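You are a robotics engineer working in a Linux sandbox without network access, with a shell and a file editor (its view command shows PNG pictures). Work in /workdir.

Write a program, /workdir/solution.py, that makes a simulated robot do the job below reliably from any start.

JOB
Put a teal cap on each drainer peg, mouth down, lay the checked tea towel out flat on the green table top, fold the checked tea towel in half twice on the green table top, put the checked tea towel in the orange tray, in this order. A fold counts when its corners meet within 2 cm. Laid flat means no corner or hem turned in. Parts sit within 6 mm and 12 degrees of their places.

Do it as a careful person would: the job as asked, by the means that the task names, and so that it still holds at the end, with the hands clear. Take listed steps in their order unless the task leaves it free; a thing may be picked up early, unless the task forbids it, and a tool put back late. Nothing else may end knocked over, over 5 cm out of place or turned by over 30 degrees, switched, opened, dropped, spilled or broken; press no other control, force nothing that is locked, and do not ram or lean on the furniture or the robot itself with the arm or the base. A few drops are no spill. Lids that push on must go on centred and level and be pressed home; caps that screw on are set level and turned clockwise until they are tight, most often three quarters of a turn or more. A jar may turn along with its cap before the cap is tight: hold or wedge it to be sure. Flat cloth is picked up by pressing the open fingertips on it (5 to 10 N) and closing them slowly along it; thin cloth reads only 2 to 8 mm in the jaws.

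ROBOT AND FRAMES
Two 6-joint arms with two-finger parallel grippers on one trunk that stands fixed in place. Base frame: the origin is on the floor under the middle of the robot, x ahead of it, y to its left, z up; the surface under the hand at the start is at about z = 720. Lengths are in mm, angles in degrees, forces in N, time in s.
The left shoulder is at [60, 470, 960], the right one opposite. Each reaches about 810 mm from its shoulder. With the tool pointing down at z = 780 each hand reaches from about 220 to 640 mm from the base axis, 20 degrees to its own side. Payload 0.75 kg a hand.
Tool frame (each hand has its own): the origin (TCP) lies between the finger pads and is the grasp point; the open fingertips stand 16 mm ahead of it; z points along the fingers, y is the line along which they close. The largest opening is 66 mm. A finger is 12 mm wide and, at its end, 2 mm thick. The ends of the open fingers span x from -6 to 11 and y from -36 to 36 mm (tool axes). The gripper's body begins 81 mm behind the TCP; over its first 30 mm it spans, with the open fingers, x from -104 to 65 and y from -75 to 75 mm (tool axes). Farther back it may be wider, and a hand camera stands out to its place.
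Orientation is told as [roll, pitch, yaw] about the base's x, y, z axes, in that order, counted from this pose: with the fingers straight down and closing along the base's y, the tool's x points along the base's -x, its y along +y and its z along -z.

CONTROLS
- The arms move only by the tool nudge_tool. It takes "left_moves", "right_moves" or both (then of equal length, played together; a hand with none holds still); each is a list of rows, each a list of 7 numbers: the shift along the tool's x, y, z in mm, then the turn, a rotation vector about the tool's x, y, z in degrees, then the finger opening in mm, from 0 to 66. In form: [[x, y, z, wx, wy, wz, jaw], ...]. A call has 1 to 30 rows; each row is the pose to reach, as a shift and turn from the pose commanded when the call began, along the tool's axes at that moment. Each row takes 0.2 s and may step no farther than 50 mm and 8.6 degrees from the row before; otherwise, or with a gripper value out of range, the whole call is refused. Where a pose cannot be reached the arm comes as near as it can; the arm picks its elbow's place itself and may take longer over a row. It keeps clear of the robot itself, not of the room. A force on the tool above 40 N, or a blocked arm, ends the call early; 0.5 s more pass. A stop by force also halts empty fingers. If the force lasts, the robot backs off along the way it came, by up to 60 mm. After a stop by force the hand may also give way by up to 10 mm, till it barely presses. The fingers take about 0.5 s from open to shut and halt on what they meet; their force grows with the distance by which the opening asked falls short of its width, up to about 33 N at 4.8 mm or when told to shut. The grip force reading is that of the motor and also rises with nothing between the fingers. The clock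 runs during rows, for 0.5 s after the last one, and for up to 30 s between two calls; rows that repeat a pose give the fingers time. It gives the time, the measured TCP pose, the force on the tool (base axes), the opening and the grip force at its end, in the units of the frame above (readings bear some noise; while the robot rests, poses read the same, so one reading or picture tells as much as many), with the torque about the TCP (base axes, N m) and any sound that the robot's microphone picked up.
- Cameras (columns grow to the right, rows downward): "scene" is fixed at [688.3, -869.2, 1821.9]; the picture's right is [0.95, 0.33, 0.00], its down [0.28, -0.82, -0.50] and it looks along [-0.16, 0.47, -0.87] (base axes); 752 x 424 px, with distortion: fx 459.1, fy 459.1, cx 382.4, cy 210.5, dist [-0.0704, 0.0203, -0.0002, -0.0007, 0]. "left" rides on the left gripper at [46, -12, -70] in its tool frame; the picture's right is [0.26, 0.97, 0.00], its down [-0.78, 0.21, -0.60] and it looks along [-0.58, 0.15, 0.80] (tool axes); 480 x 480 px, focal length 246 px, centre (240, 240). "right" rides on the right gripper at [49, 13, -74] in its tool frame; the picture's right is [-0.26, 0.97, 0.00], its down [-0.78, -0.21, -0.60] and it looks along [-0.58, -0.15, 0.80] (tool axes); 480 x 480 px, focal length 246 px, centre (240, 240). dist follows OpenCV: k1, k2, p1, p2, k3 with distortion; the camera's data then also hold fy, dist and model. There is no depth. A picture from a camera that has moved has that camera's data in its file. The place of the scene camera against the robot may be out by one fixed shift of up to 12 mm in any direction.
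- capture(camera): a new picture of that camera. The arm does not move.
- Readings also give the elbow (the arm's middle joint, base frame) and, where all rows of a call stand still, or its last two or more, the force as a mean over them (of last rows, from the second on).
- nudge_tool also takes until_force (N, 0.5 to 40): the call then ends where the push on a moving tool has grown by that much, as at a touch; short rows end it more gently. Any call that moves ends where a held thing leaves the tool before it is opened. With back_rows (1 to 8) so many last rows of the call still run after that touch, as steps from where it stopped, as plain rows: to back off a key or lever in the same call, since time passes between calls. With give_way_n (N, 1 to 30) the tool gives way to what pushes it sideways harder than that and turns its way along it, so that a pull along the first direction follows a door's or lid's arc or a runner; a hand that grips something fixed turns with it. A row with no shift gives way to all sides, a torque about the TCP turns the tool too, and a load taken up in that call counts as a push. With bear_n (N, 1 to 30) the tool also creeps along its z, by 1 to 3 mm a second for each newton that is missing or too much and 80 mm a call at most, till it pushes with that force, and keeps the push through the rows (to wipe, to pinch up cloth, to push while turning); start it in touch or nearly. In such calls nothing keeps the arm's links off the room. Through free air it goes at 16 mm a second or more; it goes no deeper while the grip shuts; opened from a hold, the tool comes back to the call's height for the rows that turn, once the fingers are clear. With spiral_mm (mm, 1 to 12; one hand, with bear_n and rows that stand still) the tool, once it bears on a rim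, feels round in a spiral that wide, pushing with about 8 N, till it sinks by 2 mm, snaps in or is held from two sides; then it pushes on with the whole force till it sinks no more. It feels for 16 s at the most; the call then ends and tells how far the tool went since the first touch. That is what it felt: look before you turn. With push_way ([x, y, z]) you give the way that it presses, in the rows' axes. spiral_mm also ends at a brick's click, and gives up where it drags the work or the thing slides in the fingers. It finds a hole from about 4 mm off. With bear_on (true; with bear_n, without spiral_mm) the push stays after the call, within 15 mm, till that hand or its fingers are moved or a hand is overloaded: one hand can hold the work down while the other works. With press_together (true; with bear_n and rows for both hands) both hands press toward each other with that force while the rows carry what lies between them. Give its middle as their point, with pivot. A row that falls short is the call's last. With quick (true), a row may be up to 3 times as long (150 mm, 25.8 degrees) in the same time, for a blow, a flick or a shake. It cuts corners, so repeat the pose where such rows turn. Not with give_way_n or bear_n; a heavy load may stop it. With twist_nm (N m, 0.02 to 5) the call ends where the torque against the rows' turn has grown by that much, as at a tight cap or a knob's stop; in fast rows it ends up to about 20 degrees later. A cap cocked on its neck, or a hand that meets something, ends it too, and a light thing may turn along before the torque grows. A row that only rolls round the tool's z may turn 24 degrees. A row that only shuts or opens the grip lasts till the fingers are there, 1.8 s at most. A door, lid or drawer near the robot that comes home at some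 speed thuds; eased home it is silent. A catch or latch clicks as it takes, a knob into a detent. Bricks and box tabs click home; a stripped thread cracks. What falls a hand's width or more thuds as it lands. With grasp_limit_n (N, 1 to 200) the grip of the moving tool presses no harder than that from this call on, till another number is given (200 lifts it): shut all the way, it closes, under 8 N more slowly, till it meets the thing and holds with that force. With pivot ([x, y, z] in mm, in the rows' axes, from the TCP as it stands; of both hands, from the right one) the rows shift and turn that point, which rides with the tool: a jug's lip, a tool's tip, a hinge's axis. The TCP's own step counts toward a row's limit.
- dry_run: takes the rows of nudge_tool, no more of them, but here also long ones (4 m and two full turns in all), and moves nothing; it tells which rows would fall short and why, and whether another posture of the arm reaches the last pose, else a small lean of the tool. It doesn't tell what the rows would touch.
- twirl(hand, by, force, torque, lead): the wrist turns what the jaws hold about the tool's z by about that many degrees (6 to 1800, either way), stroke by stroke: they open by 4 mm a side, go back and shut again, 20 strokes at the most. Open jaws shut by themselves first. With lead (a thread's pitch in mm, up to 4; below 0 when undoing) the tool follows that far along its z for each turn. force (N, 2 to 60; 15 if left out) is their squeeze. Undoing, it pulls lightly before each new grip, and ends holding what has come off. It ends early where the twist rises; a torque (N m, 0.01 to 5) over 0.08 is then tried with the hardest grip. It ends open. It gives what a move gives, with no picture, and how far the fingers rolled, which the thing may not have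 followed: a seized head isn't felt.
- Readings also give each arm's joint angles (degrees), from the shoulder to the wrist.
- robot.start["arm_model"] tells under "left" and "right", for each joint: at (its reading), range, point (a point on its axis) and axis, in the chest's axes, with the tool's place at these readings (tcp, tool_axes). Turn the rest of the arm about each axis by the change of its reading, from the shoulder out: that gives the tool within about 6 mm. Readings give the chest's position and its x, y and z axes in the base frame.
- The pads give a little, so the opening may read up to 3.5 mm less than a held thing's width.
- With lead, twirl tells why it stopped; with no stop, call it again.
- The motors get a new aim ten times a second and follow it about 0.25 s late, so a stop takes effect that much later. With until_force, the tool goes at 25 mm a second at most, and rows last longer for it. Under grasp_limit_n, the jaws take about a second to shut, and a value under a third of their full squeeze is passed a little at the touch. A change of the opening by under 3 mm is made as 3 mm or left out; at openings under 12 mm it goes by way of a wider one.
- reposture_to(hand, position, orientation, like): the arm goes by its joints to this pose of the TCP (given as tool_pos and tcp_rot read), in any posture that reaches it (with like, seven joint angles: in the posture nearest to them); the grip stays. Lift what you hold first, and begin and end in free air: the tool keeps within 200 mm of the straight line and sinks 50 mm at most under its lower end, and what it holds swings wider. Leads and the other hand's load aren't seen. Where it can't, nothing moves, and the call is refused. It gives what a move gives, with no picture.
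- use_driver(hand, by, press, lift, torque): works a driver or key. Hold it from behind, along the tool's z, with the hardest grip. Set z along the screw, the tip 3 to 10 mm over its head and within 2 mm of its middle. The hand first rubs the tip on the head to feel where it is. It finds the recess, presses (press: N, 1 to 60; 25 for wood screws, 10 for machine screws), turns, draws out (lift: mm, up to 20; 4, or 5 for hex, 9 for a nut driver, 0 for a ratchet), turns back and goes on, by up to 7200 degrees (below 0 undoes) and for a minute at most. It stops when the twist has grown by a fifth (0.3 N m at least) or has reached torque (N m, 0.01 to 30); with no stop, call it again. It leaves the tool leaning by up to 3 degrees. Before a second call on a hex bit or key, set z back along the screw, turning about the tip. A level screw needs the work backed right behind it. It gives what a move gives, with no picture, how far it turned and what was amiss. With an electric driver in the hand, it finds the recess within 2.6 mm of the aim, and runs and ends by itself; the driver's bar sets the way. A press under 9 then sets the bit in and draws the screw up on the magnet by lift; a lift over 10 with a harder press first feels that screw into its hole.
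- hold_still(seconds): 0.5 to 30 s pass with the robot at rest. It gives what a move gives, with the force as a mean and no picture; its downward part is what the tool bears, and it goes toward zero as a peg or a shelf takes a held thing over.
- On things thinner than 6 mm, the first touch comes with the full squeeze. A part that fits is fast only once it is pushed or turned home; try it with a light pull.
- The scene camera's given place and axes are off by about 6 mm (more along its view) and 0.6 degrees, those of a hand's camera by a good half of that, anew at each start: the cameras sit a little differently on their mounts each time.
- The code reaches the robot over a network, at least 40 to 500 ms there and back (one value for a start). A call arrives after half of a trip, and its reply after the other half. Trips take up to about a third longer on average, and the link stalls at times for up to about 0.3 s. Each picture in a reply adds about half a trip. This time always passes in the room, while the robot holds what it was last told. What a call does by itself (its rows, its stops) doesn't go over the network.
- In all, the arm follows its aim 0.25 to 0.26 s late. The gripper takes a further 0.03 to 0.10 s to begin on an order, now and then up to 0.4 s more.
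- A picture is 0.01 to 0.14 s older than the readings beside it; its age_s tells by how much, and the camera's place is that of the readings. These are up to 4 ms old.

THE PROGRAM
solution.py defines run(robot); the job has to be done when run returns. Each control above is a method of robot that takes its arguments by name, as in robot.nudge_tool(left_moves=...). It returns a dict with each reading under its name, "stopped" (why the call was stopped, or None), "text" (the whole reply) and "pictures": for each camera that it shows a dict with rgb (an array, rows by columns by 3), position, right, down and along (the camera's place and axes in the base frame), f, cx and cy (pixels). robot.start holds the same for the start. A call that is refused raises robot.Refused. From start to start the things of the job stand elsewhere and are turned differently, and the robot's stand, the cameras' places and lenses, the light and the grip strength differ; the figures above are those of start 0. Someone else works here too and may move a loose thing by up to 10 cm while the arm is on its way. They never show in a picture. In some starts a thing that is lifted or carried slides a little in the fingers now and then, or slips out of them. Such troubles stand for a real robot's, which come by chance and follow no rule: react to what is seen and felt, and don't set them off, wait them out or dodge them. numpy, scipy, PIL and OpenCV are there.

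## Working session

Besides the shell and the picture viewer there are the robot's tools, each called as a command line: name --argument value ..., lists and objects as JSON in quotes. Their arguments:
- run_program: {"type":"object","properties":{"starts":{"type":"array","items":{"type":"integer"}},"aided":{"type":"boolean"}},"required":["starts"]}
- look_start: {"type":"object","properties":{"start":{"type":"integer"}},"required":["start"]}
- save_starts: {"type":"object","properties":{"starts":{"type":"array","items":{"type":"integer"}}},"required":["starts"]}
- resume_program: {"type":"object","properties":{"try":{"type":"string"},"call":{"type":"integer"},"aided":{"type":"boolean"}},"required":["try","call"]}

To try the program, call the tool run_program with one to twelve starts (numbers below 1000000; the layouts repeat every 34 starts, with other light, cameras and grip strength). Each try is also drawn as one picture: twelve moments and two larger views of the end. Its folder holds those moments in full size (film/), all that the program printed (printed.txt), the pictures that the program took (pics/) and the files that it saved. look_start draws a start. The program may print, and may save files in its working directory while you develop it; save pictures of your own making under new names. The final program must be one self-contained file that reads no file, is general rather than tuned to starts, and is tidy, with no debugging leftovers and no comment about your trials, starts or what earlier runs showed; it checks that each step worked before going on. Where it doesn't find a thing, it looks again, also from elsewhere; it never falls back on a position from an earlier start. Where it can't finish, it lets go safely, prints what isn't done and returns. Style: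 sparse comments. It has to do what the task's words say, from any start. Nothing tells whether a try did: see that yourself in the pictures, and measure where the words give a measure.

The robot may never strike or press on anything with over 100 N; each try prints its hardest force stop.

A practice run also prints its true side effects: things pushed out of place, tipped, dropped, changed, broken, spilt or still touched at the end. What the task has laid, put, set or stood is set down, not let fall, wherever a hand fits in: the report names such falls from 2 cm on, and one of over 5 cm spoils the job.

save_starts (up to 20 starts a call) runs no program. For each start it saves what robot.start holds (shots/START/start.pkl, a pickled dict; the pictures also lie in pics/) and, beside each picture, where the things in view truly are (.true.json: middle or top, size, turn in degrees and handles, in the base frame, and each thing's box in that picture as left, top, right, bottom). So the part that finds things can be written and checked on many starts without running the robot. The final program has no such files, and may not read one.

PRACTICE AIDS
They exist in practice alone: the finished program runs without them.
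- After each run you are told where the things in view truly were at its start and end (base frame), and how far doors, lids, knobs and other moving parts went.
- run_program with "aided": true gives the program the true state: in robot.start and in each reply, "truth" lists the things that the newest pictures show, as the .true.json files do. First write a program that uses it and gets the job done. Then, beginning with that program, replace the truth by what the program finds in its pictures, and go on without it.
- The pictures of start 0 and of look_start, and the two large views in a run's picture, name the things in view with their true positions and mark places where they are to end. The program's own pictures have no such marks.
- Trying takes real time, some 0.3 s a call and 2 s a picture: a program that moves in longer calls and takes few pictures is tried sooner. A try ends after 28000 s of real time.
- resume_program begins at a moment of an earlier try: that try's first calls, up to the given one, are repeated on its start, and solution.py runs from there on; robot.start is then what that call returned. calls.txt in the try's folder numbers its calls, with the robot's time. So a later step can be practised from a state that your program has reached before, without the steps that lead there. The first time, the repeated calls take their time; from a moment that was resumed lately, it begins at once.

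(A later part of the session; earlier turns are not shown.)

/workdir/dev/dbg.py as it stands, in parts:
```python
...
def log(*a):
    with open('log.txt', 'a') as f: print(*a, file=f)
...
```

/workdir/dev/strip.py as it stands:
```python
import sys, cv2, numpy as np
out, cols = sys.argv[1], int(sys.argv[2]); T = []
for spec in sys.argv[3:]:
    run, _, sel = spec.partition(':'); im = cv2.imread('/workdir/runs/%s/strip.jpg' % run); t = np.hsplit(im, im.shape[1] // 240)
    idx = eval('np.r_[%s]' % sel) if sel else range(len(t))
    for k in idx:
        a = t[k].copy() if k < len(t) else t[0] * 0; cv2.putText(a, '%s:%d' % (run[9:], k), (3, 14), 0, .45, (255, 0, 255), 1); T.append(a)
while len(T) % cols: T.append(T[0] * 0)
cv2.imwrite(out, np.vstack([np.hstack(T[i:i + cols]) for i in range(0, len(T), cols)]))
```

run_program --starts '[1,2,3,4,5,6,7,8,9,10,11,15]' --aided true

```text
start 1: the program ran to its end; ended at 352 s after 191 calls; force stops 0; side effects: none; picture: runs/041_start1/film.png
truly, at the start (base frame, mm): teal bottle cap middle [285.0, -468.0, 734.0], turned -90.0 degrees; teal bottle cap middle [275.0, -409.0, 734.0], turned -40.0 degrees; teal bottle cap middle [285.0, -350.0, 734.0], turned 10.0 degrees; teal bottle cap middle [275.0, -291.0, 734.0], turned 60.0 degrees; teal bottle cap middle [285.0, -232.0, 734.0], turned 110.0 degrees; checked tea towel middle [418.0, 239.0, 720.0], its own corners [[165.0, 168.0, 673.0], [573.0, 13.0, 722.0], [690.0, 307.0, 721.0], [254.0, 462.0, 721.0]], 100% lying open; orange tray top [563.0, -350.0, 724.0], turned 0.0 degrees; cap drainer middle [370.0, -350.0, 746.0], turned 0.0 degrees; draining board middle [328.0, -350.0, 724.0], turned 0.0 degrees; orange tray middle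 [563.0, -350.0, 735.0], turned 0.0 degrees; folded yellow t-shirt middle [421.0, -638.0, 751.0], turned -89.0 degrees; folded yellow t-shirt middle [419.0, -635.0, 730.0], turned -91.0 degrees
truly, at the end (base frame, mm): teal bottle cap middle [285.0, -468.0, 734.0], turned -90.0 degrees; teal bottle cap middle [275.0, -409.0, 734.0], turned -40.0 degrees; teal bottle cap middle [285.0, -350.0, 734.0], turned 10.0 degrees; teal bottle cap middle [275.0, -291.0, 734.0], turned 60.0 degrees; teal bottle cap middle [285.0, -232.0, 734.0], turned 110.0 degrees; checked tea towel middle [561.0, -362.0, 728.0], its own corners [[491.0, -248.0, 725.0], [483.0, -255.0, 726.0], [479.0, -246.0, 726.0], [489.0, -266.0, 725.0]], 28% lying open; green table top top [498.0, -150.0, 720.0], turned -90.0 degrees; orange tray top [563.0, -350.0, 724.0], turned 0.0 degrees; cap drainer middle [370.0, -350.0, 746.0], turned 0.0 degrees; draining board middle [328.0, -350.0, 724.0], turned 0.0 degrees; folded yellow t-shirt middle [421.0, -638.0, 751.0], turned -89.0 degrees; folded yellow t-shirt middle [419.0, -635.0, 730.0], turned -91.0 degrees; orange tray middle [563.0, -350.0, 735.0], turned 0.0 degrees

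start 2: the program ran to its end; ended at 271 s after 172 calls; force stops 0; side effects: none; picture: runs/041_start2/film.png
truly, at the start (base frame, mm): teal bottle cap middle [285.0, -468.0, 734.0], turned -90.0 degrees; teal bottle cap middle [275.0, -409.0, 734.0], turned -40.0 degrees; teal bottle cap middle [285.0, -350.0, 734.0], turned 10.0 degrees; teal bottle cap middle [275.0, -291.0, 734.0], turned 60.0 degrees; teal bottle cap middle [285.0, -232.0, 734.0], turned 110.0 degrees; checked tea towel middle [403.0, 267.0, 720.0], its own corners [[173.0, 186.0, 658.0], [566.0, 47.0, 722.0], [672.0, 346.0, 721.0], [231.0, 474.0, 698.0]], 100% lying open; green table top top [498.0, -150.0, 720.0], turned -90.0 degrees; orange tray top [563.0, -350.0, 724.0], turned 0.0 degrees; cap drainer middle [370.0, -350.0, 746.0], turned 0.0 degrees; draining board middle [328.0, -350.0, 724.0], turned 0.0 degrees; orange tray middle [563.0, -350.0, 735.0], turned 0.0 degrees; folded yellow t-shirt middle [421.0, -638.0, 751.0], turned -89.0 degrees; folded yellow t-shirt middle [419.0, -635.0, 730.0], turned -91.0 degrees
truly, at the end (base frame, mm): teal bottle cap middle [285.0, -468.0, 734.0], turned -90.0 degrees; teal bottle cap middle [275.0, -409.0, 734.0], turned -40.0 degrees; teal bottle cap middle [285.0, -350.0, 734.0], turned 10.0 degrees; teal bottle cap middle [275.0, -291.0, 734.0], turned 60.0 degrees; teal bottle cap middle [285.0, -232.0, 734.0], turned 110.0 degrees; checked tea towel middle [564.0, -372.0, 729.0], its own corners [[483.0, -267.0, 725.0], [479.0, -272.0, 726.0], [474.0, -262.0, 726.0], [483.0, -284.0, 725.0]], 27% lying open; green table top top [498.0, -150.0, 720.0], turned -90.0 degrees; orange tray top [563.0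, -350.0, 724.0], turned 0.0 degrees; cap drainer middle [370.0, -350.0, 746.0], turned 0.0 degrees; draining board middle [328.0, -350.0, 724.0], turned 0.0 degrees; folded yellow t-shirt middle [421.0, -638.0, 751.0], turned -89.0 degrees; folded yellow t-shirt middle [419.0, -635.0, 730.0], turned -91.0 degrees; orange tray middle [563.0, -350.0, 735.0], turned 0.0 degrees

start 3: the program ran to its end; ended at 331 s after 184 calls; force stops 0; side effects: none; picture: runs/041_start3/film.png
truly, at the start (base frame, mm): teal bottle cap middle [285.0, -468.0, 734.0], turned -90.0 degrees; teal bottle cap middle [275.0, -409.0, 734.0], turned -40.0 degrees; teal bottle cap middle [285.0, -350.0, 734.0], turned 10.0 degrees; teal bottle cap middle [275.0, -291.0, 734.0], turned 60.0 degrees; teal bottle cap middle [285.0, -232.0, 734.0], turned 110.0 degrees; checked tea towel middle [449.0, 200.0, 721.0], its own corners [[204.0, 46.0, 721.0], [667.0, 34.0, 722.0], [687.0, 349.0, 721.0], [224.0, 362.0, 721.0]], 100% lying open; green table top top [498.0, -150.0, 720.0], turned -90.0 degrees; orange tray top [563.0, -350.0, 724.0], turned 0.0 degrees; cap drainer middle [370.0, -350.0, 746.0], turned 0.0 degrees; draining board middle [328.0, -350.0, 724.0], turned 0.0 degrees; orange tray middle [563.0, -350.0, 735.0], turned 0.0 degrees; folded yellow t-shirt middle [421.0, -638.0, 751.0], turned -89.0 degrees; folded yellow t-shirt middle [419.0, -635.0, 730.0], turned -91.0 degrees
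truly, at the end (base frame, mm): teal bottle cap middle [285.0, -468.0, 734.0], turned -90.0 degrees; teal bottle cap middle [275.0, -409.0, 734.0], turned -40.0 degrees; teal bottle cap middle [285.0, -350.0, 734.0], turned 10.0 degrees; teal bottle cap middle [275.0, -291.0, 734.0], turned 60.0 degrees; teal bottle cap middle [285.0, -232.0, 734.0], turned 110.0 degrees; checked tea towel middle [562.0, -368.0, 728.0], its own corners [[483.0, -256.0, 726.0], [477.0, -268.0, 727.0], [469.0, -270.0, 729.0], [482.0, -270.0, 725.0]], 27% lying open; green table top top [498.0, -150.0, 720.0], turned -90.0 degrees; orange tray top [563.0, -350.0, 724.0], turned 0.0 degrees; cap drainer middle [370.0, -350.0, 746.0], turned 0.0 degrees; draining board middle [328.0, -350.0, 724.0], turned 0.0 degrees; folded yellow t-shirt middle [421.0, -638.0, 751.0], turned -89.0 degrees; folded yellow t-shirt middle [419.0, -635.0, 730.0], turned -91.0 degrees; orange tray middle [563.0, -350.0, 735.0], turned 0.0 degrees

start 4: the program ran to its end; ended at 425 s after 221 calls; force stops 0; side effects: none; picture: runs/041_start4/film.png
truly, at the start (base frame, mm): teal bottle cap middle [285.0, -468.0, 734.0], turned -90.0 degrees; teal bottle cap middle [275.0, -409.0, 734.0], turned -40.0 degrees; teal bottle cap middle [285.0, -350.0, 734.0], turned 10.0 degrees; teal bottle cap middle [275.0, -291.0, 734.0], turned 60.0 degrees; teal bottle cap middle [285.0, -232.0, 734.0], turned 110.0 degrees; checked tea towel middle [380.0, 229.0, 718.0], its own corners [[182.0, 112.0, 643.0], [569.0, 32.0, 722.0], [635.0, 342.0, 721.0], [182.0, 421.0, 712.0]], 97% lying open; green table top top [498.0, -150.0, 720.0], turned -90.0 degrees; orange tray top [563.0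, -350.0, 724.0], turned 0.0 degrees; cap drainer middle [370.0, -350.0, 746.0], turned 0.0 degrees; draining board middle [328.0, -350.0, 724.0], turned 0.0 degrees; orange tray middle [563.0, -350.0, 735.0], turned 0.0 degrees; folded yellow t-shirt middle [421.0, -638.0, 751.0], turned -89.0 degrees; folded yellow t-shirt middle [419.0, -635.0, 730.0], turned -91.0 degrees
truly, at the end (base frame, mm): teal bottle cap middle [285.0, -468.0, 734.0], turned -90.0 degrees; teal bottle cap middle [275.0, -409.0, 734.0], turned -40.0 degrees; teal bottle cap middle [285.0, -350.0, 734.0], turned 10.0 degrees; teal bottle cap middle [275.0, -291.0, 734.0], turned 60.0 degrees; teal bottle cap middle [285.0, -232.0, 734.0], turned 110.0 degrees; checked tea towel middle [569.0, -355.0, 729.0], its own corners [[506.0, -232.0, 725.0], [492.0, -250.0, 726.0], [488.0, -243.0, 728.0], [504.0, -249.0, 725.0]], 28% lying open; green table top top [498.0, -150.0, 720.0], turned -90.0 degrees; orange tray top [563.0, -350.0, 724.0], turned 0.0 degrees; cap drainer middle [370.0, -350.0, 746.0], turned 0.0 degrees; draining board middle [328.0, -350.0, 724.0], turned 0.0 degrees; folded yellow t-shirt middle [421.0, -638.0, 751.0], turned -89.0 degrees; folded yellow t-shirt middle [419.0, -635.0, 730.0], turned -91.0 degrees; orange tray middle [563.0, -350.0, 735.0], turned 0.0 degrees

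start 5: the program ran to its end; ended at 408 s after 199 calls; force stops 0; side effects: none; picture: runs/041_start5/film.png
truly, at the start (base frame, mm): teal bottle cap middle [335.0, -518.0, 734.0], turned -90.0 degrees; teal bottle cap middle [325.0, -459.0, 734.0], turned -40.0 degrees; teal bottle cap middle [335.0, -400.0, 734.0], turned 10.0 degrees; teal bottle cap middle [325.0, -341.0, 734.0], turned 60.0 degrees; teal bottle cap middle [335.0, -282.0, 734.0], turned 110.0 degrees; checked tea towel middle [502.0, 169.0, 721.0], its own corners [[249.0, 29.0, 721.0], [710.0, -9.0, 722.0], [748.0, 305.0, 721.0], [286.0, 343.0, 721.0]], 100% lying open; green table top top [548.0, -200.0, 720.0], turned -90.0 degrees; orange tray top [613.0, -400.0, 724.0], turned 0.0 degrees; cap drainer middle [420.0, -400.0, 746.0], turned 0.0 degrees; draining board middle [378.0, -400.0, 724.0], turned 0.0 degrees; folded yellow t-shirt middle [471.0, -688.0, 751.0], turned -89.0 degrees; folded yellow t-shirt middle [469.0, -685.0, 730.0], turned -91.0 degrees; orange tray middle [613.0, -400.0, 735.0], turned 0.0 degrees
truly, at the end (base frame, mm): teal bottle cap middle [335.0, -518.0, 734.0], turned -90.0 degrees; teal bottle cap middle [325.0, -459.0, 734.0], turned -40.0 degrees; teal bottle cap middle [335.0, -400.0, 734.0], turned 10.0 degrees; teal bottle cap middle [325.0, -341.0, 734.0], turned 60.0 degrees; teal bottle cap middle [335.0, -282.0, 734.0], turned 110.0 degrees; checked tea towel middle [615.0, -409.0, 728.0], its own corners [[550.0, -285.0, 726.0], [545.0, -298.0, 728.0], [540.0, -298.0, 730.0], [547.0, -299.0, 725.0]], 26% lying open; green table top top [548.0, -200.0, 720.0], turned -90.0 degrees; orange tray top [613.0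, -400.0, 724.0], turned 0.0 degrees; draining board middle [378.0, -400.0, 724.0], turned 0.0 degrees; cap drainer middle [420.0, -400.0, 746.0], turned 0.0 degrees; orange tray middle [613.0, -400.0, 735.0], turned 0.0 degrees; folded yellow t-shirt middle [471.0, -688.0, 751.0], turned -89.0 degrees; folded yellow t-shirt middle [469.0, -685.0, 730.0], turned -91.0 degrees; door lever middle [189.0, 722.0, 1021.0], turned to -0.0 degrees (shut 0.0, open 40.0)
truly, parts that move: door lever turns from 0 (shut) to 40 (open) degrees: -0 at the start, -0 to -0 on the way, -0 at the end

start 6: the program ran to its end; ended at 308 s after 180 calls; force stops 0; side effects: none; picture: runs/041_start6/film.png
truly, at the start (base frame, mm): teal bottle cap middle [335.0, -518.0, 734.0], turned -90.0 degrees; teal bottle cap middle [325.0, -459.0, 734.0], turned -40.0 degrees; teal bottle cap middle [335.0, -400.0, 734.0], turned 10.0 degrees; teal bottle cap middle [325.0, -341.0, 734.0], turned 60.0 degrees; teal bottle cap middle [335.0, -282.0, 734.0], turned 110.0 degrees; checked tea towel middle [449.0, 215.0, 719.0], its own corners [[224.0, 144.0, 651.0], [604.0, -11.0, 722.0], [721.0, 284.0, 721.0], [285.0, 425.0, 694.0]], 100% lying open; orange tray top [613.0, -400.0, 724.0], turned 0.0 degrees; cap drainer middle [420.0, -400.0, 746.0], turned 0.0 degrees; draining board middle [378.0, -400.0, 724.0], turned 0.0 degrees; folded yellow t-shirt middle [471.0, -688.0, 751.0], turned -89.0 degrees; folded yellow t-shirt middle [469.0, -685.0, 730.0], turned -91.0 degrees; orange tray middle [613.0, -400.0, 735.0], turned 0.0 degrees
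truly, at the end (base frame, mm): teal bottle cap middle [335.0, -518.0, 734.0], turned -90.0 degrees; teal bottle cap middle [325.0, -459.0, 734.0], turned -40.0 degrees; teal bottle cap middle [335.0, -400.0, 734.0], turned 10.0 degrees; teal bottle cap middle [325.0, -341.0, 734.0], turned 60.0 degrees; teal bottle cap middle [335.0, -282.0, 734.0], turned 110.0 degrees; checked tea towel middle [617.0, -399.0, 728.0], its own corners [[552.0, -276.0, 726.0], [543.0, -291.0, 728.0], [541.0, -289.0, 730.0], [550.0, -289.0, 725.0]], 27% lying open; green table top top [548.0, -200.0, 720.0], turned -90.0 degrees; orange tray top [613.0, -400.0, 724.0], turned 0.0 degrees; draining board middle [378.0, -400.0, 724.0], turned 0.0 degrees; cap drainer middle [420.0, -400.0, 746.0], turned 0.0 degrees; orange tray middle [613.0, -400.0, 735.0], turned 0.0 degrees; folded yellow t-shirt middle [471.0, -688.0, 751.0], turned -89.0 degrees; folded yellow t-shirt middle [469.0, -685.0, 730.0], turned -91.0 degrees

start 7: the program ran to its end; ended at 342 s after 196 calls; force stops 0; side effects: none; picture: runs/041_start7/film.png
truly, at the start (base frame, mm): teal bottle cap middle [285.0, -468.0, 734.0], turned -90.0 degrees; teal bottle cap middle [275.0, -409.0, 734.0], turned -40.0 degrees; teal bottle cap middle [285.0, -350.0, 734.0], turned 10.0 degrees; teal bottle cap middle [275.0, -291.0, 734.0], turned 60.0 degrees; teal bottle cap middle [285.0, -232.0, 734.0], turned 110.0 degrees; checked tea towel middle [381.0, 223.0, 718.0], its own corners [[182.0, 94.0, 650.0], [579.0, 36.0, 722.0], [630.0, 348.0, 721.0], [179.0, 406.0, 704.0]], 98% lying open; green table top top [498.0, -150.0, 720.0], turned -90.0 degrees; orange tray top [563.0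, -350.0, 724.0], turned 0.0 degrees; cap drainer middle [370.0, -350.0, 746.0], turned 0.0 degrees; draining board middle [328.0, -350.0, 724.0], turned 0.0 degrees; folded yellow t-shirt middle [421.0, -638.0, 751.0], turned -89.0 degrees; orange tray middle [563.0, -350.0, 735.0], turned 0.0 degrees; folded yellow t-shirt middle [419.0, -635.0, 730.0], turned -91.0 degrees
truly, at the end (base frame, mm): teal bottle cap middle [285.0, -468.0, 734.0], turned -90.0 degrees; teal bottle cap middle [275.0, -409.0, 734.0], turned -40.0 degrees; teal bottle cap middle [285.0, -350.0, 734.0], turned 10.0 degrees; teal bottle cap middle [275.0, -291.0, 734.0], turned 60.0 degrees; teal bottle cap middle [285.0, -232.0, 734.0], turned 110.0 degrees; checked tea towel middle [557.0, -359.0, 728.0], its own corners [[488.0, -241.0, 725.0], [475.0, -254.0, 726.0], [469.0, -254.0, 727.0], [488.0, -257.0, 725.0]], 28% lying open; green table top top [498.0, -150.0, 720.0], turned -90.0 degrees; orange tray top [563.0, -350.0, 724.0], turned 0.0 degrees; cap drainer middle [370.0, -350.0, 746.0], turned 0.0 degrees; draining board middle [328.0, -350.0, 724.0], turned 0.0 degrees; folded yellow t-shirt middle [421.0, -638.0, 751.0], turned -89.0 degrees; folded yellow t-shirt middle [419.0, -635.0, 730.0], turned -91.0 degrees; orange tray middle [563.0, -350.0, 735.0], turned 0.0 degrees

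start 8: the program ran to its end; ended at 339 s after 176 calls; force stops 0; side effects: none; picture: runs/041_start8/film.png
truly, at the start (base frame, mm): teal bottle cap middle [285.0, -468.0, 734.0], turned -90.0 degrees; teal bottle cap middle [275.0, -409.0, 734.0], turned -40.0 degrees; teal bottle cap middle [285.0, -350.0, 734.0], turned 10.0 degrees; teal bottle cap middle [275.0, -291.0, 734.0], turned 60.0 degrees; teal bottle cap middle [285.0, -232.0, 734.0], turned 110.0 degrees; checked tea towel middle [459.0, 216.0, 721.0], its own corners [[205.0, 77.0, 721.0], [666.0, 37.0, 722.0], [705.0, 351.0, 721.0], [244.0, 391.0, 721.0]], 100% lying open; green table top top [498.0, -150.0, 720.0], turned -90.0 degrees; orange tray top [563.0, -350.0, 724.0], turned 0.0 degrees; cap drainer middle [370.0, -350.0, 746.0], turned 0.0 degrees; draining board middle [328.0, -350.0, 724.0], turned 0.0 degrees; orange tray middle [563.0, -350.0, 735.0], turned 0.0 degrees; folded yellow t-shirt middle [421.0, -638.0, 751.0], turned -89.0 degrees; folded yellow t-shirt middle [419.0, -635.0, 730.0], turned -91.0 degrees
truly, at the end (base frame, mm): teal bottle cap middle [285.0, -468.0, 734.0], turned -90.0 degrees; teal bottle cap middle [275.0, -409.0, 734.0], turned -40.0 degrees; teal bottle cap middle [285.0, -350.0, 734.0], turned 10.0 degrees; teal bottle cap middle [275.0, -291.0, 734.0], turned 60.0 degrees; teal bottle cap middle [285.0, -232.0, 734.0], turned 110.0 degrees; checked tea towel middle [567.0, -360.0, 728.0], its own corners [[506.0, -237.0, 727.0], [495.0, -251.0, 728.0], [488.0, -250.0, 729.0], [502.0, -249.0, 725.0]], 27% lying open; green table top top [498.0, -150.0, 720.0], turned -90.0 degrees; orange tray top [563.0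, -350.0, 724.0], turned 0.0 degrees; cap drainer middle [370.0, -350.0, 746.0], turned 0.0 degrees; draining board middle [328.0, -350.0, 724.0], turned 0.0 degrees; folded yellow t-shirt middle [421.0, -638.0, 751.0], turned -89.0 degrees; folded yellow t-shirt middle [419.0, -635.0, 730.0], turned -91.0 degrees; orange tray middle [563.0, -350.0, 735.0], turned 0.0 degrees

start 9: the program ran to its end; ended at 282 s after 165 calls; force stops 0; side effects: none; picture: runs/041_start9/film.png
truly, at the start (base frame, mm): teal bottle cap middle [285.0, -468.0, 734.0], turned -90.0 degrees; teal bottle cap middle [275.0, -409.0, 734.0], turned -40.0 degrees; teal bottle cap middle [285.0, -350.0, 734.0], turned 10.0 degrees; teal bottle cap middle [275.0, -291.0, 734.0], turned 60.0 degrees; teal bottle cap middle [285.0, -232.0, 734.0], turned 110.0 degrees; checked tea towel middle [445.0, 199.0, 721.0], its own corners [[191.0, 60.0, 721.0], [652.0, 20.0, 722.0], [691.0, 334.0, 721.0], [230.0, 374.0, 721.0]], 100% lying open; green table top top [498.0, -150.0, 720.0], turned -90.0 degrees; orange tray top [563.0, -350.0, 724.0], turned 0.0 degrees; cap drainer middle [370.0, -350.0, 746.0], turned 0.0 degrees; draining board middle [328.0, -350.0, 724.0], turned 0.0 degrees; orange tray middle [563.0, -350.0, 735.0], turned 0.0 degrees; folded yellow t-shirt middle [421.0, -638.0, 751.0], turned -89.0 degrees; folded yellow t-shirt middle [419.0, -635.0, 730.0], turned -91.0 degrees
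truly, at the end (base frame, mm): teal bottle cap middle [285.0, -468.0, 734.0], turned -90.0 degrees; teal bottle cap middle [275.0, -409.0, 734.0], turned -40.0 degrees; teal bottle cap middle [285.0, -350.0, 734.0], turned 10.0 degrees; teal bottle cap middle [275.0, -291.0, 734.0], turned 60.0 degrees; teal bottle cap middle [285.0, -232.0, 734.0], turned 110.0 degrees; checked tea towel middle [563.0, -451.0, 736.0], its own corners [[471.0, -353.0, 725.0], [495.0, -350.0, 726.0], [494.0, -337.0, 726.0], [471.0, -370.0, 725.0]], 27% lying open; green table top top [498.0, -150.0, 720.0], turned -90.0 degrees; orange tray top [563.0, -350.0, 724.0], turned 0.0 degrees; cap drainer middle [370.0, -350.0, 746.0], turned 0.0 degrees; draining board middle [328.0, -350.0, 724.0], turned 0.0 degrees; folded yellow t-shirt middle [421.0, -638.0, 751.0], turned -89.0 degrees; folded yellow t-shirt middle [419.0, -635.0, 730.0], turned -91.0 degrees; orange tray middle [563.0, -350.0, 735.0], turned 0.0 degrees

start 10: the program ran to its end; ended at 307 s after 197 calls; force stops 0; side effects: none; picture: runs/041_start10/film.png
truly, at the start (base frame, mm): teal bottle cap middle [335.0, -518.0, 734.0], turned -90.0 degrees; teal bottle cap middle [325.0, -459.0, 734.0], turned -40.0 degrees; teal bottle cap middle [335.0, -400.0, 734.0], turned 10.0 degrees; teal bottle cap middle [325.0, -341.0, 734.0], turned 60.0 degrees; teal bottle cap middle [335.0, -282.0, 734.0], turned 110.0 degrees; checked tea towel middle [441.0, 204.0, 719.0], its own corners [[227.0, 19.0, 700.0], [678.0, 68.0, 722.0], [656.0, 384.0, 721.0], [234.0, 333.0, 673.0]], 100% lying open; green table top top [548.0, -200.0, 720.0], turned -90.0 degrees; orange tray top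 [613.0, -400.0, 724.0], turned 0.0 degrees; cap drainer middle [420.0, -400.0, 746.0], turned 0.0 degrees; draining board middle [378.0, -400.0, 724.0], turned 0.0 degrees; folded yellow t-shirt middle [471.0, -688.0, 751.0], turned -89.0 degrees; orange tray middle [613.0, -400.0, 735.0], turned 0.0 degrees; folded yellow t-shirt middle [469.0, -685.0, 730.0], turned -91.0 degrees
truly, at the end (base frame, mm): teal bottle cap middle [335.0, -518.0, 734.0], turned -90.0 degrees; teal bottle cap middle [325.0, -459.0, 734.0], turned -40.0 degrees; teal bottle cap middle [335.0, -400.0, 734.0], turned 10.0 degrees; teal bottle cap middle [325.0, -341.0, 734.0], turned 60.0 degrees; teal bottle cap middle [335.0, -282.0, 734.0], turned 110.0 degrees; checked tea towel middle [626.0, -397.0, 728.0], its own corners [[561.0, -274.0, 726.0], [559.0, -291.0, 728.0], [554.0, -284.0, 730.0], [559.0, -283.0, 725.0]], 26% lying open; green table top top [548.0, -200.0, 720.0], turned -90.0 degrees; orange tray top [613.0, -400.0, 724.0], turned 0.0 degrees; draining board middle [378.0, -400.0, 724.0], turned 0.0 degrees; cap drainer middle [420.0, -400.0, 746.0], turned 0.0 degrees; orange tray middle [613.0, -400.0, 735.0], turned 0.0 degrees; folded yellow t-shirt middle [471.0, -688.0, 751.0], turned -89.0 degrees; folded yellow t-shirt middle [469.0, -685.0, 730.0], turned -91.0 degrees

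start 11: the program ran to its end; ended at 328 s after 163 calls; force stops 0; side effects: none; picture: runs/041_start11/film.png
truly, at the start (base frame, mm): teal bottle cap middle [335.0, -518.0, 734.0], turned -90.0 degrees; teal bottle cap middle [325.0, -459.0, 734.0], turned -40.0 degrees; teal bottle cap middle [335.0, -400.0, 734.0], turned 10.0 degrees; teal bottle cap middle [325.0, -341.0, 734.0], turned 60.0 degrees; teal bottle cap middle [335.0, -282.0, 734.0], turned 110.0 degrees; checked tea towel middle [497.0, 168.0, 721.0], its own corners [[245.0, 26.0, 721.0], [706.0, -8.0, 722.0], [741.0, 306.0, 721.0], [280.0, 340.0, 721.0]], 100% lying open; green table top top [548.0, -200.0, 720.0], turned -90.0 degrees; orange tray top [613.0, -400.0, 724.0], turned 0.0 degrees; draining board middle [378.0, -400.0, 724.0], turned 0.0 degrees; cap drainer middle [420.0, -400.0, 746.0], turned 0.0 degrees; folded yellow t-shirt middle [471.0, -688.0, 751.0], turned -89.0 degrees
truly, at the end (base frame, mm): teal bottle cap middle [335.0, -518.0, 734.0], turned -90.0 degrees; teal bottle cap middle [325.0, -459.0, 734.0], turned -40.0 degrees; teal bottle cap middle [335.0, -400.0, 734.0], turned 10.0 degrees; teal bottle cap middle [325.0, -341.0, 734.0], turned 60.0 degrees; teal bottle cap middle [335.0, -282.0, 734.0], turned 110.0 degrees; checked tea towel middle [614.0, -403.0, 728.0], its own corners [[530.0, -290.0, 727.0], [534.0, -311.0, 728.0], [528.0, -300.0, 729.0], [532.0, -301.0, 725.0]], 26% lying open; green table top top [548.0, -200.0, 720.0], turned -90.0 degrees; orange tray top [613.0, -400.0, 724.0], turned 0.0 degrees; draining board middle [378.0, -400.0, 724.0], turned 0.0 degrees; cap drainer middle [420.0, -400.0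, 746.0], turned 0.0 degrees; orange tray middle [613.0, -400.0, 735.0], turned 0.0 degrees; folded yellow t-shirt middle [471.0, -688.0, 751.0], turned -89.0 degrees; folded yellow t-shirt middle [469.0, -685.0, 730.0], turned -91.0 degrees

start 15: the program ran to its end; ended at 327 s after 173 calls; force stops 0; side effects: none; picture: runs/041_start15/film.png
truly, at the start (base frame, mm): teal bottle cap middle [285.0, -468.0, 734.0], turned -90.0 degrees; teal bottle cap middle [275.0, -409.0, 734.0], turned -40.0 degrees; teal bottle cap middle [285.0, -350.0, 734.0], turned 10.0 degrees; teal bottle cap middle [275.0, -291.0, 734.0], turned 60.0 degrees; teal bottle cap middle [285.0, -232.0, 734.0], turned 110.0 degrees; checked tea towel middle [468.0, 193.0, 721.0], its own corners [[240.0, 15.0, 721.0], [701.0, 50.0, 722.0], [689.0, 366.0, 721.0], [228.0, 331.0, 721.0]], 100% lying open; green table top top [498.0, -150.0, 720.0], turned -90.0 degrees; orange tray top [563.0, -350.0, 724.0], turned 0.0 degrees; cap drainer middle [370.0, -350.0, 746.0], turned 0.0 degrees; draining board middle [328.0, -350.0, 724.0], turned 0.0 degrees; folded yellow t-shirt middle [421.0, -638.0, 751.0], turned -89.0 degrees; folded yellow t-shirt middle [419.0, -635.0, 730.0], turned -91.0 degrees; orange tray middle [563.0, -350.0, 735.0], turned 0.0 degrees
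truly, at the end (base frame, mm): teal bottle cap middle [285.0, -468.0, 734.0], turned -90.0 degrees; teal bottle cap middle [275.0, -409.0, 734.0], turned -40.0 degrees; teal bottle cap middle [285.0, -350.0, 734.0], turned 10.0 degrees; teal bottle cap middle [275.0, -291.0, 734.0], turned 60.0 degrees; teal bottle cap middle [285.0, -232.0, 734.0], turned 110.0 degrees; checked tea towel middle [568.0, -352.0, 728.0], its own corners [[503.0, -232.0, 726.0], [499.0, -241.0, 728.0], [489.0, -242.0, 728.0], [500.0, -242.0, 725.0]], 26% lying open; orange tray top [563.0, -350.0, 724.0], turned 0.0 degrees; cap drainer middle [370.0, -350.0, 746.0], turned 0.0 degrees; draining board middle [328.0, -350.0, 724.0], turned 0.0 degrees; folded yellow t-shirt middle [421.0, -638.0, 751.0], turned -89.0 degrees; folded yellow t-shirt middle [419.0, -635.0, 730.0], turned -91.0 degrees; orange tray middle [563.0, -350.0, 735.0], turned 0.0 degrees; door lever middle [139.0, 772.0, 1021.0], turned to -0.0 degrees (shut 0.0, open 40.0)
truly, parts that move: door lever turns from 0 (shut) to 40 (open) degrees: -0 at the start, -0 to -0 on the way, -0 at the end
```

```bash
cd /workdir; cat > show2.sh <<'EOF'
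#!/bin/bash
# show2.sh RUN pattern : one line a start with the matching log lines
cd /workdir; for d in $(ls -d runs/$1_start* | sort -V); do echo -n "${d##*start}: "; grep -h -- "$2" $d/log.txt | sed "s/\.0\b//g; s/, /,/g; s/  */ /g; s/'//g; s/open [0-9.]* //" | cut -c1-${3:-170} | tr '\n' '|'; echo; done
EOF
chmod +x show2.sh; ./show2.sh 041 "FOUND\| crease \|raised\|clamped\|lifted\|Trouble\|!!"
```

```text
1: FOUND {} theta -21 corner [1,3] bend [8,-149] [[0,0,1],[15,2,3]]| crease [[0,0,1],[14,1,3]] 2.2| raised [[-5,-1,1],[9,0,4]] 65.7| clamped [[4,1,20],[17,-4,28]] 2.5| lifted [[1,-3,57],[16,-7,62]] 133|
2: FOUND {skim: -1,lift: 18} theta -19 corner [3,2] bend [1,-154] [[0,0,1],[14,-1,3]]| crease [[-4,-4,1],[10,-3,3]] 2| raised [[-10,-5,1],[4,-5,3]] 66| clamped [[-1,-3,19],[12,-7,31]] 2.4| lifted [[-2,-6,55],[11,-10,65]] 120|
3:  !! 52 nudge_tool [stopped in row 8 (right hand): the held thing left the tool; the commanded pose is now the measured one]|FOUND {c: 42,gc: 24,deep: 20} theta -20 corner [-1,1] bend [8,-153] [[0,0,1],[14,1,3]]| crease [[0,0,1],[13,2,3]] 1.9| raised [[-5,2,1],[8,2,4]] 65.6| clamped [[14,2,28],[22,-1,32]] 2.6| lifted [[11,0,63],[18,-4,67]] 127|
4: FOUND {c: 42,gc: 24,skim: 1,lift: 34,flat: 25} theta -19 corner [2,2] bend [7,-150] [[0,0,1],[15,1,3]]| crease [[0,1,1],[14,2,3]] 2.2| raised [[-4,5,1],[10,5,3]] 66| clamped [[9,4,27],[22,1,32]] 2.6| lifted [[6,1,62],[20,-3,68]] 127|
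5: FOUND {roll: 20,follow: 1} theta -20 corner [-1,1] bend [5,-155] [[0,0,1],[13,0,3]]| crease [[-1,-1,1],[12,-1,3]] 2| raised [[-5,1,1],[8,2,3]] 65.5| clamped [[4,1,21],[16,-4,31]] 2.4| lifted [[2,-3,57],[15,-7,66]] 124|
6:  !! 50 nudge_tool [stopped in row 8 (right hand): the held thing left the tool; the commanded pose is now the measured one]|FOUND {roll: 20,skim: -1,rise: 18,angle: 68} theta -20 corner [0,1] bend [6,-154] [[0,0,1],[12,0,3]]| crease [[0,0,1],[12,0,3]] 2| raised [[-1,4,1],[10,4,3]] 65.9| clamped [[11,3,30],[23,-1,34]] 2.7| lifted [[9,0,63],[22,-4,68]] 122|
7: FOUND {c: 42,tilt: 25,roll: 20,gc: 24,deep: 12} theta -22 corner [-3,0] bend [3,-154] [[0,0,1],[14,1,3]]| crease [[-1,0,1],[13,1,3]] 2.4| raised [[-5,4,1],[8,4,3]] 66| clamped [[10,2,28],[22,-1,31]] 2.1| lifted [[9,0,62],[21,-2,66]] 136|
8: FOUND {c: 42,tilt: 25,gc: 24,rise: 8,rim: 80} theta -20 corner [-4,-1] bend [-4,-156] [[0,0,1],[14,1,3]]| crease [[-2,-1,1],[13,0,3]] 2| raised [[-9,-1,1],[4,-2,3]] 66.1| clamped [[2,-2,23],[14,-8,32]] 2.6| lifted [[0,-6,59],[12,-12,68]] 116|
9: FOUND {theta: -25,c: 46,rim: 80,angle: 85} theta -26 corner [-2,0] bend [-1,-154] [[0,0,1],[13,0,3]]| crease [[-2,-1,1],[13,-1,3]] 2.1| raised [[-9,-1,1],[4,-1,3]] 66| clamped [[-1,-2,23],[11,-7,30]] 2.5| lifted [[-4,-6,60],[9,-10,65]] 108|
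10: FOUND {theta: -25,c: 46,scoop: 13,deep: 20,lift: 34,flat: 25} theta -28 corner [0,2] bend [7,-151] [[0,0,1],[13,1,3]]| crease [[0,-1,1],[13,0,3]] 1.9| raised [[-2,0,1],[11,0,4]] 66| clamped [[12,-1,25],[23,-3,29]] 2.9| lifted [[8,-4,59],[20,-8,64]] 123|
11: FOUND {h: 65,give: 18,c: 50,tilt: 25,scoop: 8} theta -20 corner [1,3] bend [11,-150] [[0,0,1],[14,1,3]]| crease [[0,-1,1],[14,1,3]] 2.2| raised [[-9,-8,1],[4,-7,3]] 65.9| clamped [[9,-2,28],[24,-8,29]] 3.2| lifted [[8,-7,63],[22,-12,63]] 109|
15: FOUND {c: 44,give: 8,d0: 10,lift: 18,deep: 20} theta -21 corner [-1,3] bend [1,-155] [[0,0,1],[12,-1,3]]| crease [[-1,0,1],[12,0,3]] 1.9| raised [[-9,-5,1],[4,-5,3]] 65.9| clamped [[9,-1,27],[17,-4,31]] 2.2| lifted [[6,-4,62],[14,-8,66]] 117|
```

```bash
cd /workdir; ./show2.sh 041 " high \| low \| laid "; echo; for d in $(ls -d runs/041_start* | sort -V); do echo -n "${d##*start}: "; sed -n '/PACKET/,$p' $d/log.txt | sed "s/\.0\b//g; s/, /,/g; s/  */ /g; s/floor.*F \[[^]]*\]//; s/END.*top/top/" | tr '\n' '|'; echo; done
```

```text
1:  high guess [1,-16] found [-2,-2] end [-7,-149]| low was [-2,-2] found [-4,4]| laid [[4,5,2],[-11,3,4],[-14,-1,1]]|
2:  high guess [7,-21] found [1,2] end [-2,-151]| low was [1,2] found [1,2]| laid [[9,0,1],[-6,0,3],[-14,-1,1]]|
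3:  high guess [-10,-18] found [-5,-1] end [-2,-149]| low was [-5,-1] found [-5,4]| laid [[3,4,3],[-10,6,3],[-12,1,1]]|
4:  high guess [-4,-24] found [0,-3] end [-8,-159]| low was [0,-3] found [1,-1]| laid [[-6,6,4],[-20,11,2],[-13,-2,1]]|
5:  high guess [-4,-23] found [-7,-8] end [-10,-155]| low was [-8,-8] found [-4,0]| laid [[0,0,4],[-13,5,4],[-14,0,1]]|
6:  high guess [-2,-12] found [-2,-3] end [-5,-155]| low was [-2,-4] found [-3,-1]| laid [[-4,2,5],[-16,5,4],[-11,-1,1]]|
7:  high guess [-14,-23] found [-5,3] end [-7,-162]| low was [-4,3] found [-6,1]| laid [[-2,8,5],[-15,10,3],[-13,-2,1]]|
8:  high guess [-5,-22] found [-9,8] end [-16,-149]| low was [-9,7] found [-8,3]| laid [[-1,8,4],[-16,10,4],[-12,1,1]]|
9:  high guess [0,-25] found None end None| low was [1,-25] found None| laid [[17,-26,1],[-7,-20,4],[-12,-1,1]]|
10:  high guess [-5,-19] found None end None| low was [-5,-19] found [-4,1]| laid [[-7,-2,11],[-25,-1,4],[-12,-2,1]]|
11:  high guess [-1,-8] found [0,-9] end [-1,-154]| low was [-1,-9] found [-2,1]| laid [[-4,-2,6],[-28,-3,5],[-12,-2,1]]|
15:  high guess [0,-9] found [-2,-4] end [-5,-151]| low was [-2,-4] found [-4,2]| laid [[1,3,3],[-10,3,3],[-11,0,1]]|

1: PACKET [-1,-2] 72 [[4,7,2],[-10,4,4],[-14,0,1]]| scoop  [[4,7,2],[-10,4,4],[-14,0,1]]| scoop  [[4,7,2],[-10,4,4],[-14,0,1]]| taken [[4,6,1],[-9,3,4],[-14,0,1]] 3.4 [-89,547]| rim [[7,6,1],[-8,4,4],[-14,0,1]] 3.4 [-75,242]| in [[3,12,6],[-7,8,6],[-17,2,5]] 3.4 [-77,98]| end [[2,12,6],[-7,8,6],[-18,2,5]] 66 [-77,97]|top 34 max 22|
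2: PACKET [4,8] 66 [[8,1,1],[-5,0,3],[-13,0,1]]| scoop  [[8,1,1],[-5,0,3],[-13,0,1]]| scoop  [[9,2,1],[-4,0,3],[-12,0,1]]| taken [[9,3,1],[-5,0,3],[-12,0,1]] 3.2 [-76,540]| rim [[10,2,1],[-5,0,3],[-14,0,1]] 3.2 [-83,228]| in [[4,9,6],[-6,4,6],[-17,0,5]] 3.2 [-83,81]| end [[5,9,6],[-5,4,6],[-17,0,5]] 65.6 [-83,80]|top 37 max 24|
3: PACKET [1,2] 68 [[2,5,4],[-9,7,3],[-12,2,1]]| scoop  [[2,5,4],[-9,7,3],[-12,2,1]]| scoop  [[2,5,4],[-9,7,3],[-12,2,1]]| taken [[-1,7,3],[-10,7,3],[-12,2,1]] 8.6 [-77,536]| rim [[-9,11,4],[-11,6,3],[-13,0,1]] 8.6 [-90,224]| in [[-14,15,9],[-12,7,7],[-14,2,5]] 8.6 [-86,84]| end [[-14,14,9],[-12,6,7],[-14,1,5]] 65.9 [-86,84]|top 33 max 20|
4: PACKET [-1,-2] 72 [[-7,10,4],[-19,14,1],[-14,0,1]]| scoop  [[-8,10,4],[-20,12,1],[-15,-1,1]]| scoop  [[-7,9,4],[-20,12,1],[-13,-1,1]]|177 inspect at [476,205,2] [[8,8,0],[-10,-7,-1],[-4,4,3],[4,-5,-1]] open 0.27 top 27 max 23|PACKET [-1,-2] 72 [[-8,10,5],[-20,12,1],[-14,0,1]]| scoop  [[-8,10,5],[-20,12,1],[-13,-1,1]]| scoop  [[-8,10,5],[-19,13,1],[-13,-1,1]]|197 inspect at [477,208,2] [[8,8,0],[-10,-7,-1],[-4,4,3],[5,-5,-1]] open 0.27 top 27 max 23|PACKET [-1,-2] 72 [[-8,10,5],[-20,12,1],[-13,-1,1]]| scoop  [[-8,10,5],[-19,13,1],[-13,-1,1]]| scoop  [[-8,10,5],[-19,13,1],[-13,-1,1]]| taken [[-7,10,5],[-20,12,1],[-14,0,1]] 2.5 [-88,559]| rim [[-4,11,3],[-18,12,1],[-14,-1,1]] 2.5 [-72,245]| in [[-10,18,8],[-19,14,6],[-17,2,5]] 2.4 [-66,109]| end [[-11,18,8],[-18,14,6],[-17,2,5]] 66 [-66,109]|top 33 max 23|
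5: PACKET [-2,-6] 67 [[-1,3,5],[-13,5,4],[-14,-1,1]]| scoop  [[-1,3,5],[-12,6,4],[-13,-1,1]]| scoop  [[-1,3,5],[-12,6,4],[-13,-1,1]]|175 inspect at [496,152,3] [[5,6,-1],[-5,-4,1],[-2,3,3],[1,-6,-2]] open 0.27 top 26 max 14|PACKET [-1,-3] 68 [[-5,5,6],[-13,5,4],[-13,-1,1]]| scoop  [[-5,5,6],[-12,6,4],[-13,-1,1]]| scoop  [[-5,5,6],[-12,6,4],[-13,-1,1]]| taken [[-5,5,6],[-12,6,4],[-13,-1,1]] 2.8 [-116,553]| rim [[-8,8,6],[-12,6,4],[-13,0,1]] 2.8 [-65,252]| in [[-13,10,10],[-13,5,8],[-14,3,5]] 2.8 [-67,106]| end [[-13,10,10],[-13,5,8],[-14,3,5]] 66 [-67,106]|top 31 max 17|
6: PACKET [0,-1] 64 [[-4,4,6],[-14,6,4],[-12,1,1]]| scoop  [[-4,4,6],[-15,7,4],[-13,1,1]]| scoop  [[-4,4,6],[-15,7,4],[-13,1,1]]| taken [[-4,4,6],[-15,7,4],[-13,1,1]] 2.3 [-108,594]| rim [[-9,5,7],[-15,6,4],[-12,0,1]] 2.3 [-62,262]| in [[-13,11,10],[-15,8,8],[-13,2,5]] 2.3 [-65,114]| end [[-13,11,10],[-15,9,8],[-13,2,5]] 65.9 [-66,114]|top 32 max 18|
7: PACKET [-1,-2] 70 [[-2,10,4],[-13,11,3],[-13,0,1]]| scoop  [[-2,10,4],[-13,11,3],[-13,0,1]]| scoop  [[-2,10,4],[-13,11,3],[-13,0,1]]| taken [[-4,13,3],[-13,11,3],[-12,-1,1]] 9 [-78,540]| rim [[-9,15,4],[-14,10,3],[-13,-2,1]] 2.4 [-90,238]| in [[-14,20,7],[-13,13,6],[-16,0,5]] 2.4 [-83,98]| end [[-13,19,7],[-13,13,6],[-16,0,5]] 66 [-83,97]|top 32 max 23|
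8: PACKET [-1,-4] 70 [[-3,10,5],[-15,11,4],[-12,2,1]]| scoop  [[-3,10,5],[-15,11,4],[-12,2,1]]| scoop  [[-3,10,5],[-15,11,4],[-12,2,1]]| taken [[-3,10,5],[-15,11,4],[-12,2,1]] 2.9 [-80,539]| rim [[-10,16,6],[-14,11,4],[-12,2,1]] 2.6 [-67,265]| in [[-13,18,9],[-14,11,8],[-13,4,5]] 2.6 [-67,101]| end [[-13,18,9],[-14,11,8],[-12,4,5]] 66.1 [-67,101]|top 31 max 22|
9: PACKET [-1,-3] 81 [[17,-28,1],[-6,-21,3],[-12,0,1]]| scoop  [[17,-28,1],[-6,-21,3],[-12,0,1]]| scoop  [[17,-28,1],[-6,-21,3],[-12,0,1]]| taken [[18,-28,1],[-5,-21,3],[-12,0,1]] 3.8 [-101,526]| rim [[21,-29,1],[-2,-23,3],[-13,-1,1]] 3.8 [-83,248]| in [[17,-23,5],[3,-24,6],[-17,0,5]] 3.8 [-81,90]| end [[16,-23,6],[3,-24,6],[-17,0,5]] 66 [-79,-4]|top 65 max 40|
10: PACKET [1,2] 69 [[-8,1,3],[-25,2,4],[-13,-1,1]]| scoop  [[-7,2,3],[-24,2,4],[-12,0,1]]| scoop  [[-8,1,3],[-25,1,4],[-13,-1,1]]|173 inspect at [482,200,3] [[4,10,-1],[-6,-12,1],[0,4,1],[0,-2,-2]] open 0.26 top 29 max 25|PACKET [0,0] 70 [[-8,1,4],[-25,1,4],[-13,0,1]]| scoop  [[-8,2,4],[-25,2,4],[-13,0,1]]| scoop  [[-7,2,4],[-24,3,4],[-12,0,1]]| taken [[-7,2,4],[-24,3,4],[-12,0,1]] 1.6 [-131,603]| rim [[-8,2,3],[-25,3,4],[-12,0,1]] 1.5 [-62,260]| in [[-10,7,10],[-17,2,8],[-9,2,5]] 1.5 [-55,117]| end [[-10,7,10],[-17,2,8],[-9,2,5]] 65.7 [-55,117]|top 34 max 17|
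11: PACKET [1,2] 68 [[-3,0,4],[-26,-2,4],[-12,-3,1]]| scoop  [[-3,0,4],[-26,-2,4],[-12,-3,1]]| scoop  [[-3,0,4],[-26,-2,4],[-12,-3,1]]| taken [[-3,0,4],[-26,-2,4],[-12,-3,1]] 2.9 [-136,587]| rim [[-3,-2,4],[-26,-4,5],[-11,-4,1]] 2.5 [-83,250]| in [[-10,2,9],[-21,-4,8],[-11,-2,5]] 2.5 [-83,101]| end [[-10,2,9],[-21,-4,8],[-11,-2,5]] 65.9 [-83,101]|top 33 max 21|
15: PACKET [-1,-3] 70 [[0,5,3],[-9,4,3],[-11,1,1]]| scoop  [[1,4,3],[-9,4,3],[-11,1,1]]| scoop  [[1,4,3],[-9,4,3],[-11,1,1]]| taken [[1,4,3],[-9,4,3],[-11,1,1]] 3.5 [-78,548]| rim [[-5,11,4],[-9,4,3],[-11,2,1]] 3.2 [-72,251]| in [[-10,14,8],[-9,4,8],[-10,3,5]] 3.2 [-64,110]| end [[-10,14,8],[-9,4,8],[-10,3,5]] 65.9 [-64,110]|top 38 max 17|
```

```bash
cd /workdir
python3 dev/strip.py v/m.png 12 $(for k in 7 8 9 10 11; do for s in 1 2 3 4 5 6 7 8 9 10 11 15; do echo 041_start$s:$k; done; done); python3 -c "
import cv2; im=cv2.imread('v/m.png'); cv2.imwrite('v/m.png', cv2.resize(im,None,fx=.69,fy=.69,interpolation=cv2.INTER_AREA))"
```

```text
(no output)
```

View /workdir/v/m.png

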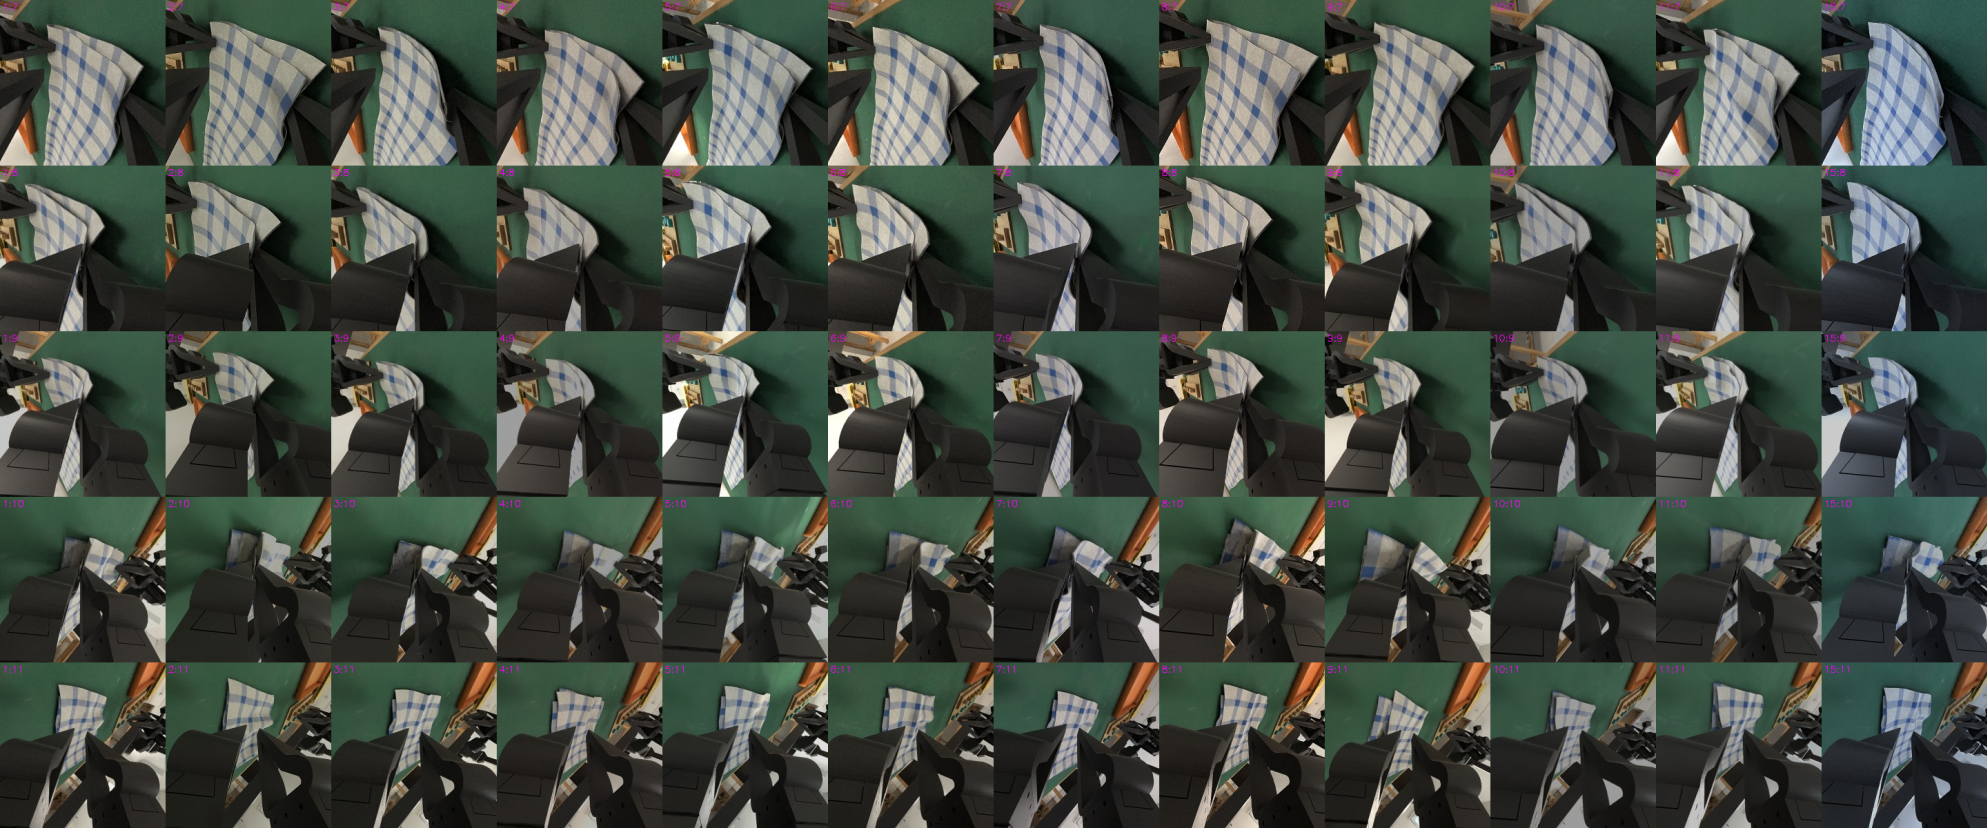

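```bash
cd /workdir; python3 dev/strip.py v/m.png 10 040_start6:1:2 041_start2:4:8 041_start2:8 041_start1:3:8 041_start3:3:8 041_start7:3:8 041_start8:3:8 041_start11:3:8 041_start10:3:8 041_start15:3:8 >/dev/null; python3 dev/strip.py v/m.png 10 041_start2:3:8 041_start1:3:8 041_start3:3:8 041_start7:3:8 041_start8:3:8 041_start11:3:8 041_start10:3:8 041_start15:3:8; python3 -c "
import cv2; im=cv2.imread('v/m.png'); cv2.imwrite('v/m.png', cv2.resize(im,None,fx=.82,fy=.82,interpolation=cv2.INTER_AREA))"; ./show2.sh 041 "  lead"
```

```text
1:  lead [[1,0,1],[-1,-1,-1],[-5,-3,-2]] [[1,-2,22],[12,-7,25]]|
2:  lead [[0,0,1],[-1,-1,0],[-5,-4,-2]] [[-2,-5,17],[8,-9,22]]|
3:  lead [[1,0,1],[-1,0,0],[-1,1,-3]] [[20,-4,42],[25,-8,41]]|
4:  lead [[0,0,0],[0,0,0],[-3,-2,-3]] [[4,1,25],[17,-5,32]]|
5:  lead [[2,-1,1],[0,0,0],[-5,-3,-2]] [[2,-2,21],[12,-5,26]]|
6:  lead [[1,-1,3],[0,0,2],[-4,-1,-2]] [[6,2,23],[17,-6,32]]|
7:  lead [[1,0,2],[0,0,0],[-2,0,-2]] [[16,-4,38],[21,-7,37]]|
8:  lead [[1,-1,2],[-1,-1,1],[-3,-2,-3]] [[-5,-5,19],[6,-8,22]]|
9:  lead [[1,-1,2],[1,0,1],[-1,2,-2]] [[-4,-3,19],[7,-8,21]]|
10:  lead [[2,-1,1],[0,1,1],[0,-1,-1]] [[16,-6,36],[22,-9,35]]|
11:  lead [[1,0,2],[2,0,1],[-7,-5,-2]] [[3,-4,25],[18,-12,27]]|
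15:  lead [[-2,-1,1],[-1,-1,0],[0,0,-2]] [[16,-5,37],[19,-8,36]]|
```

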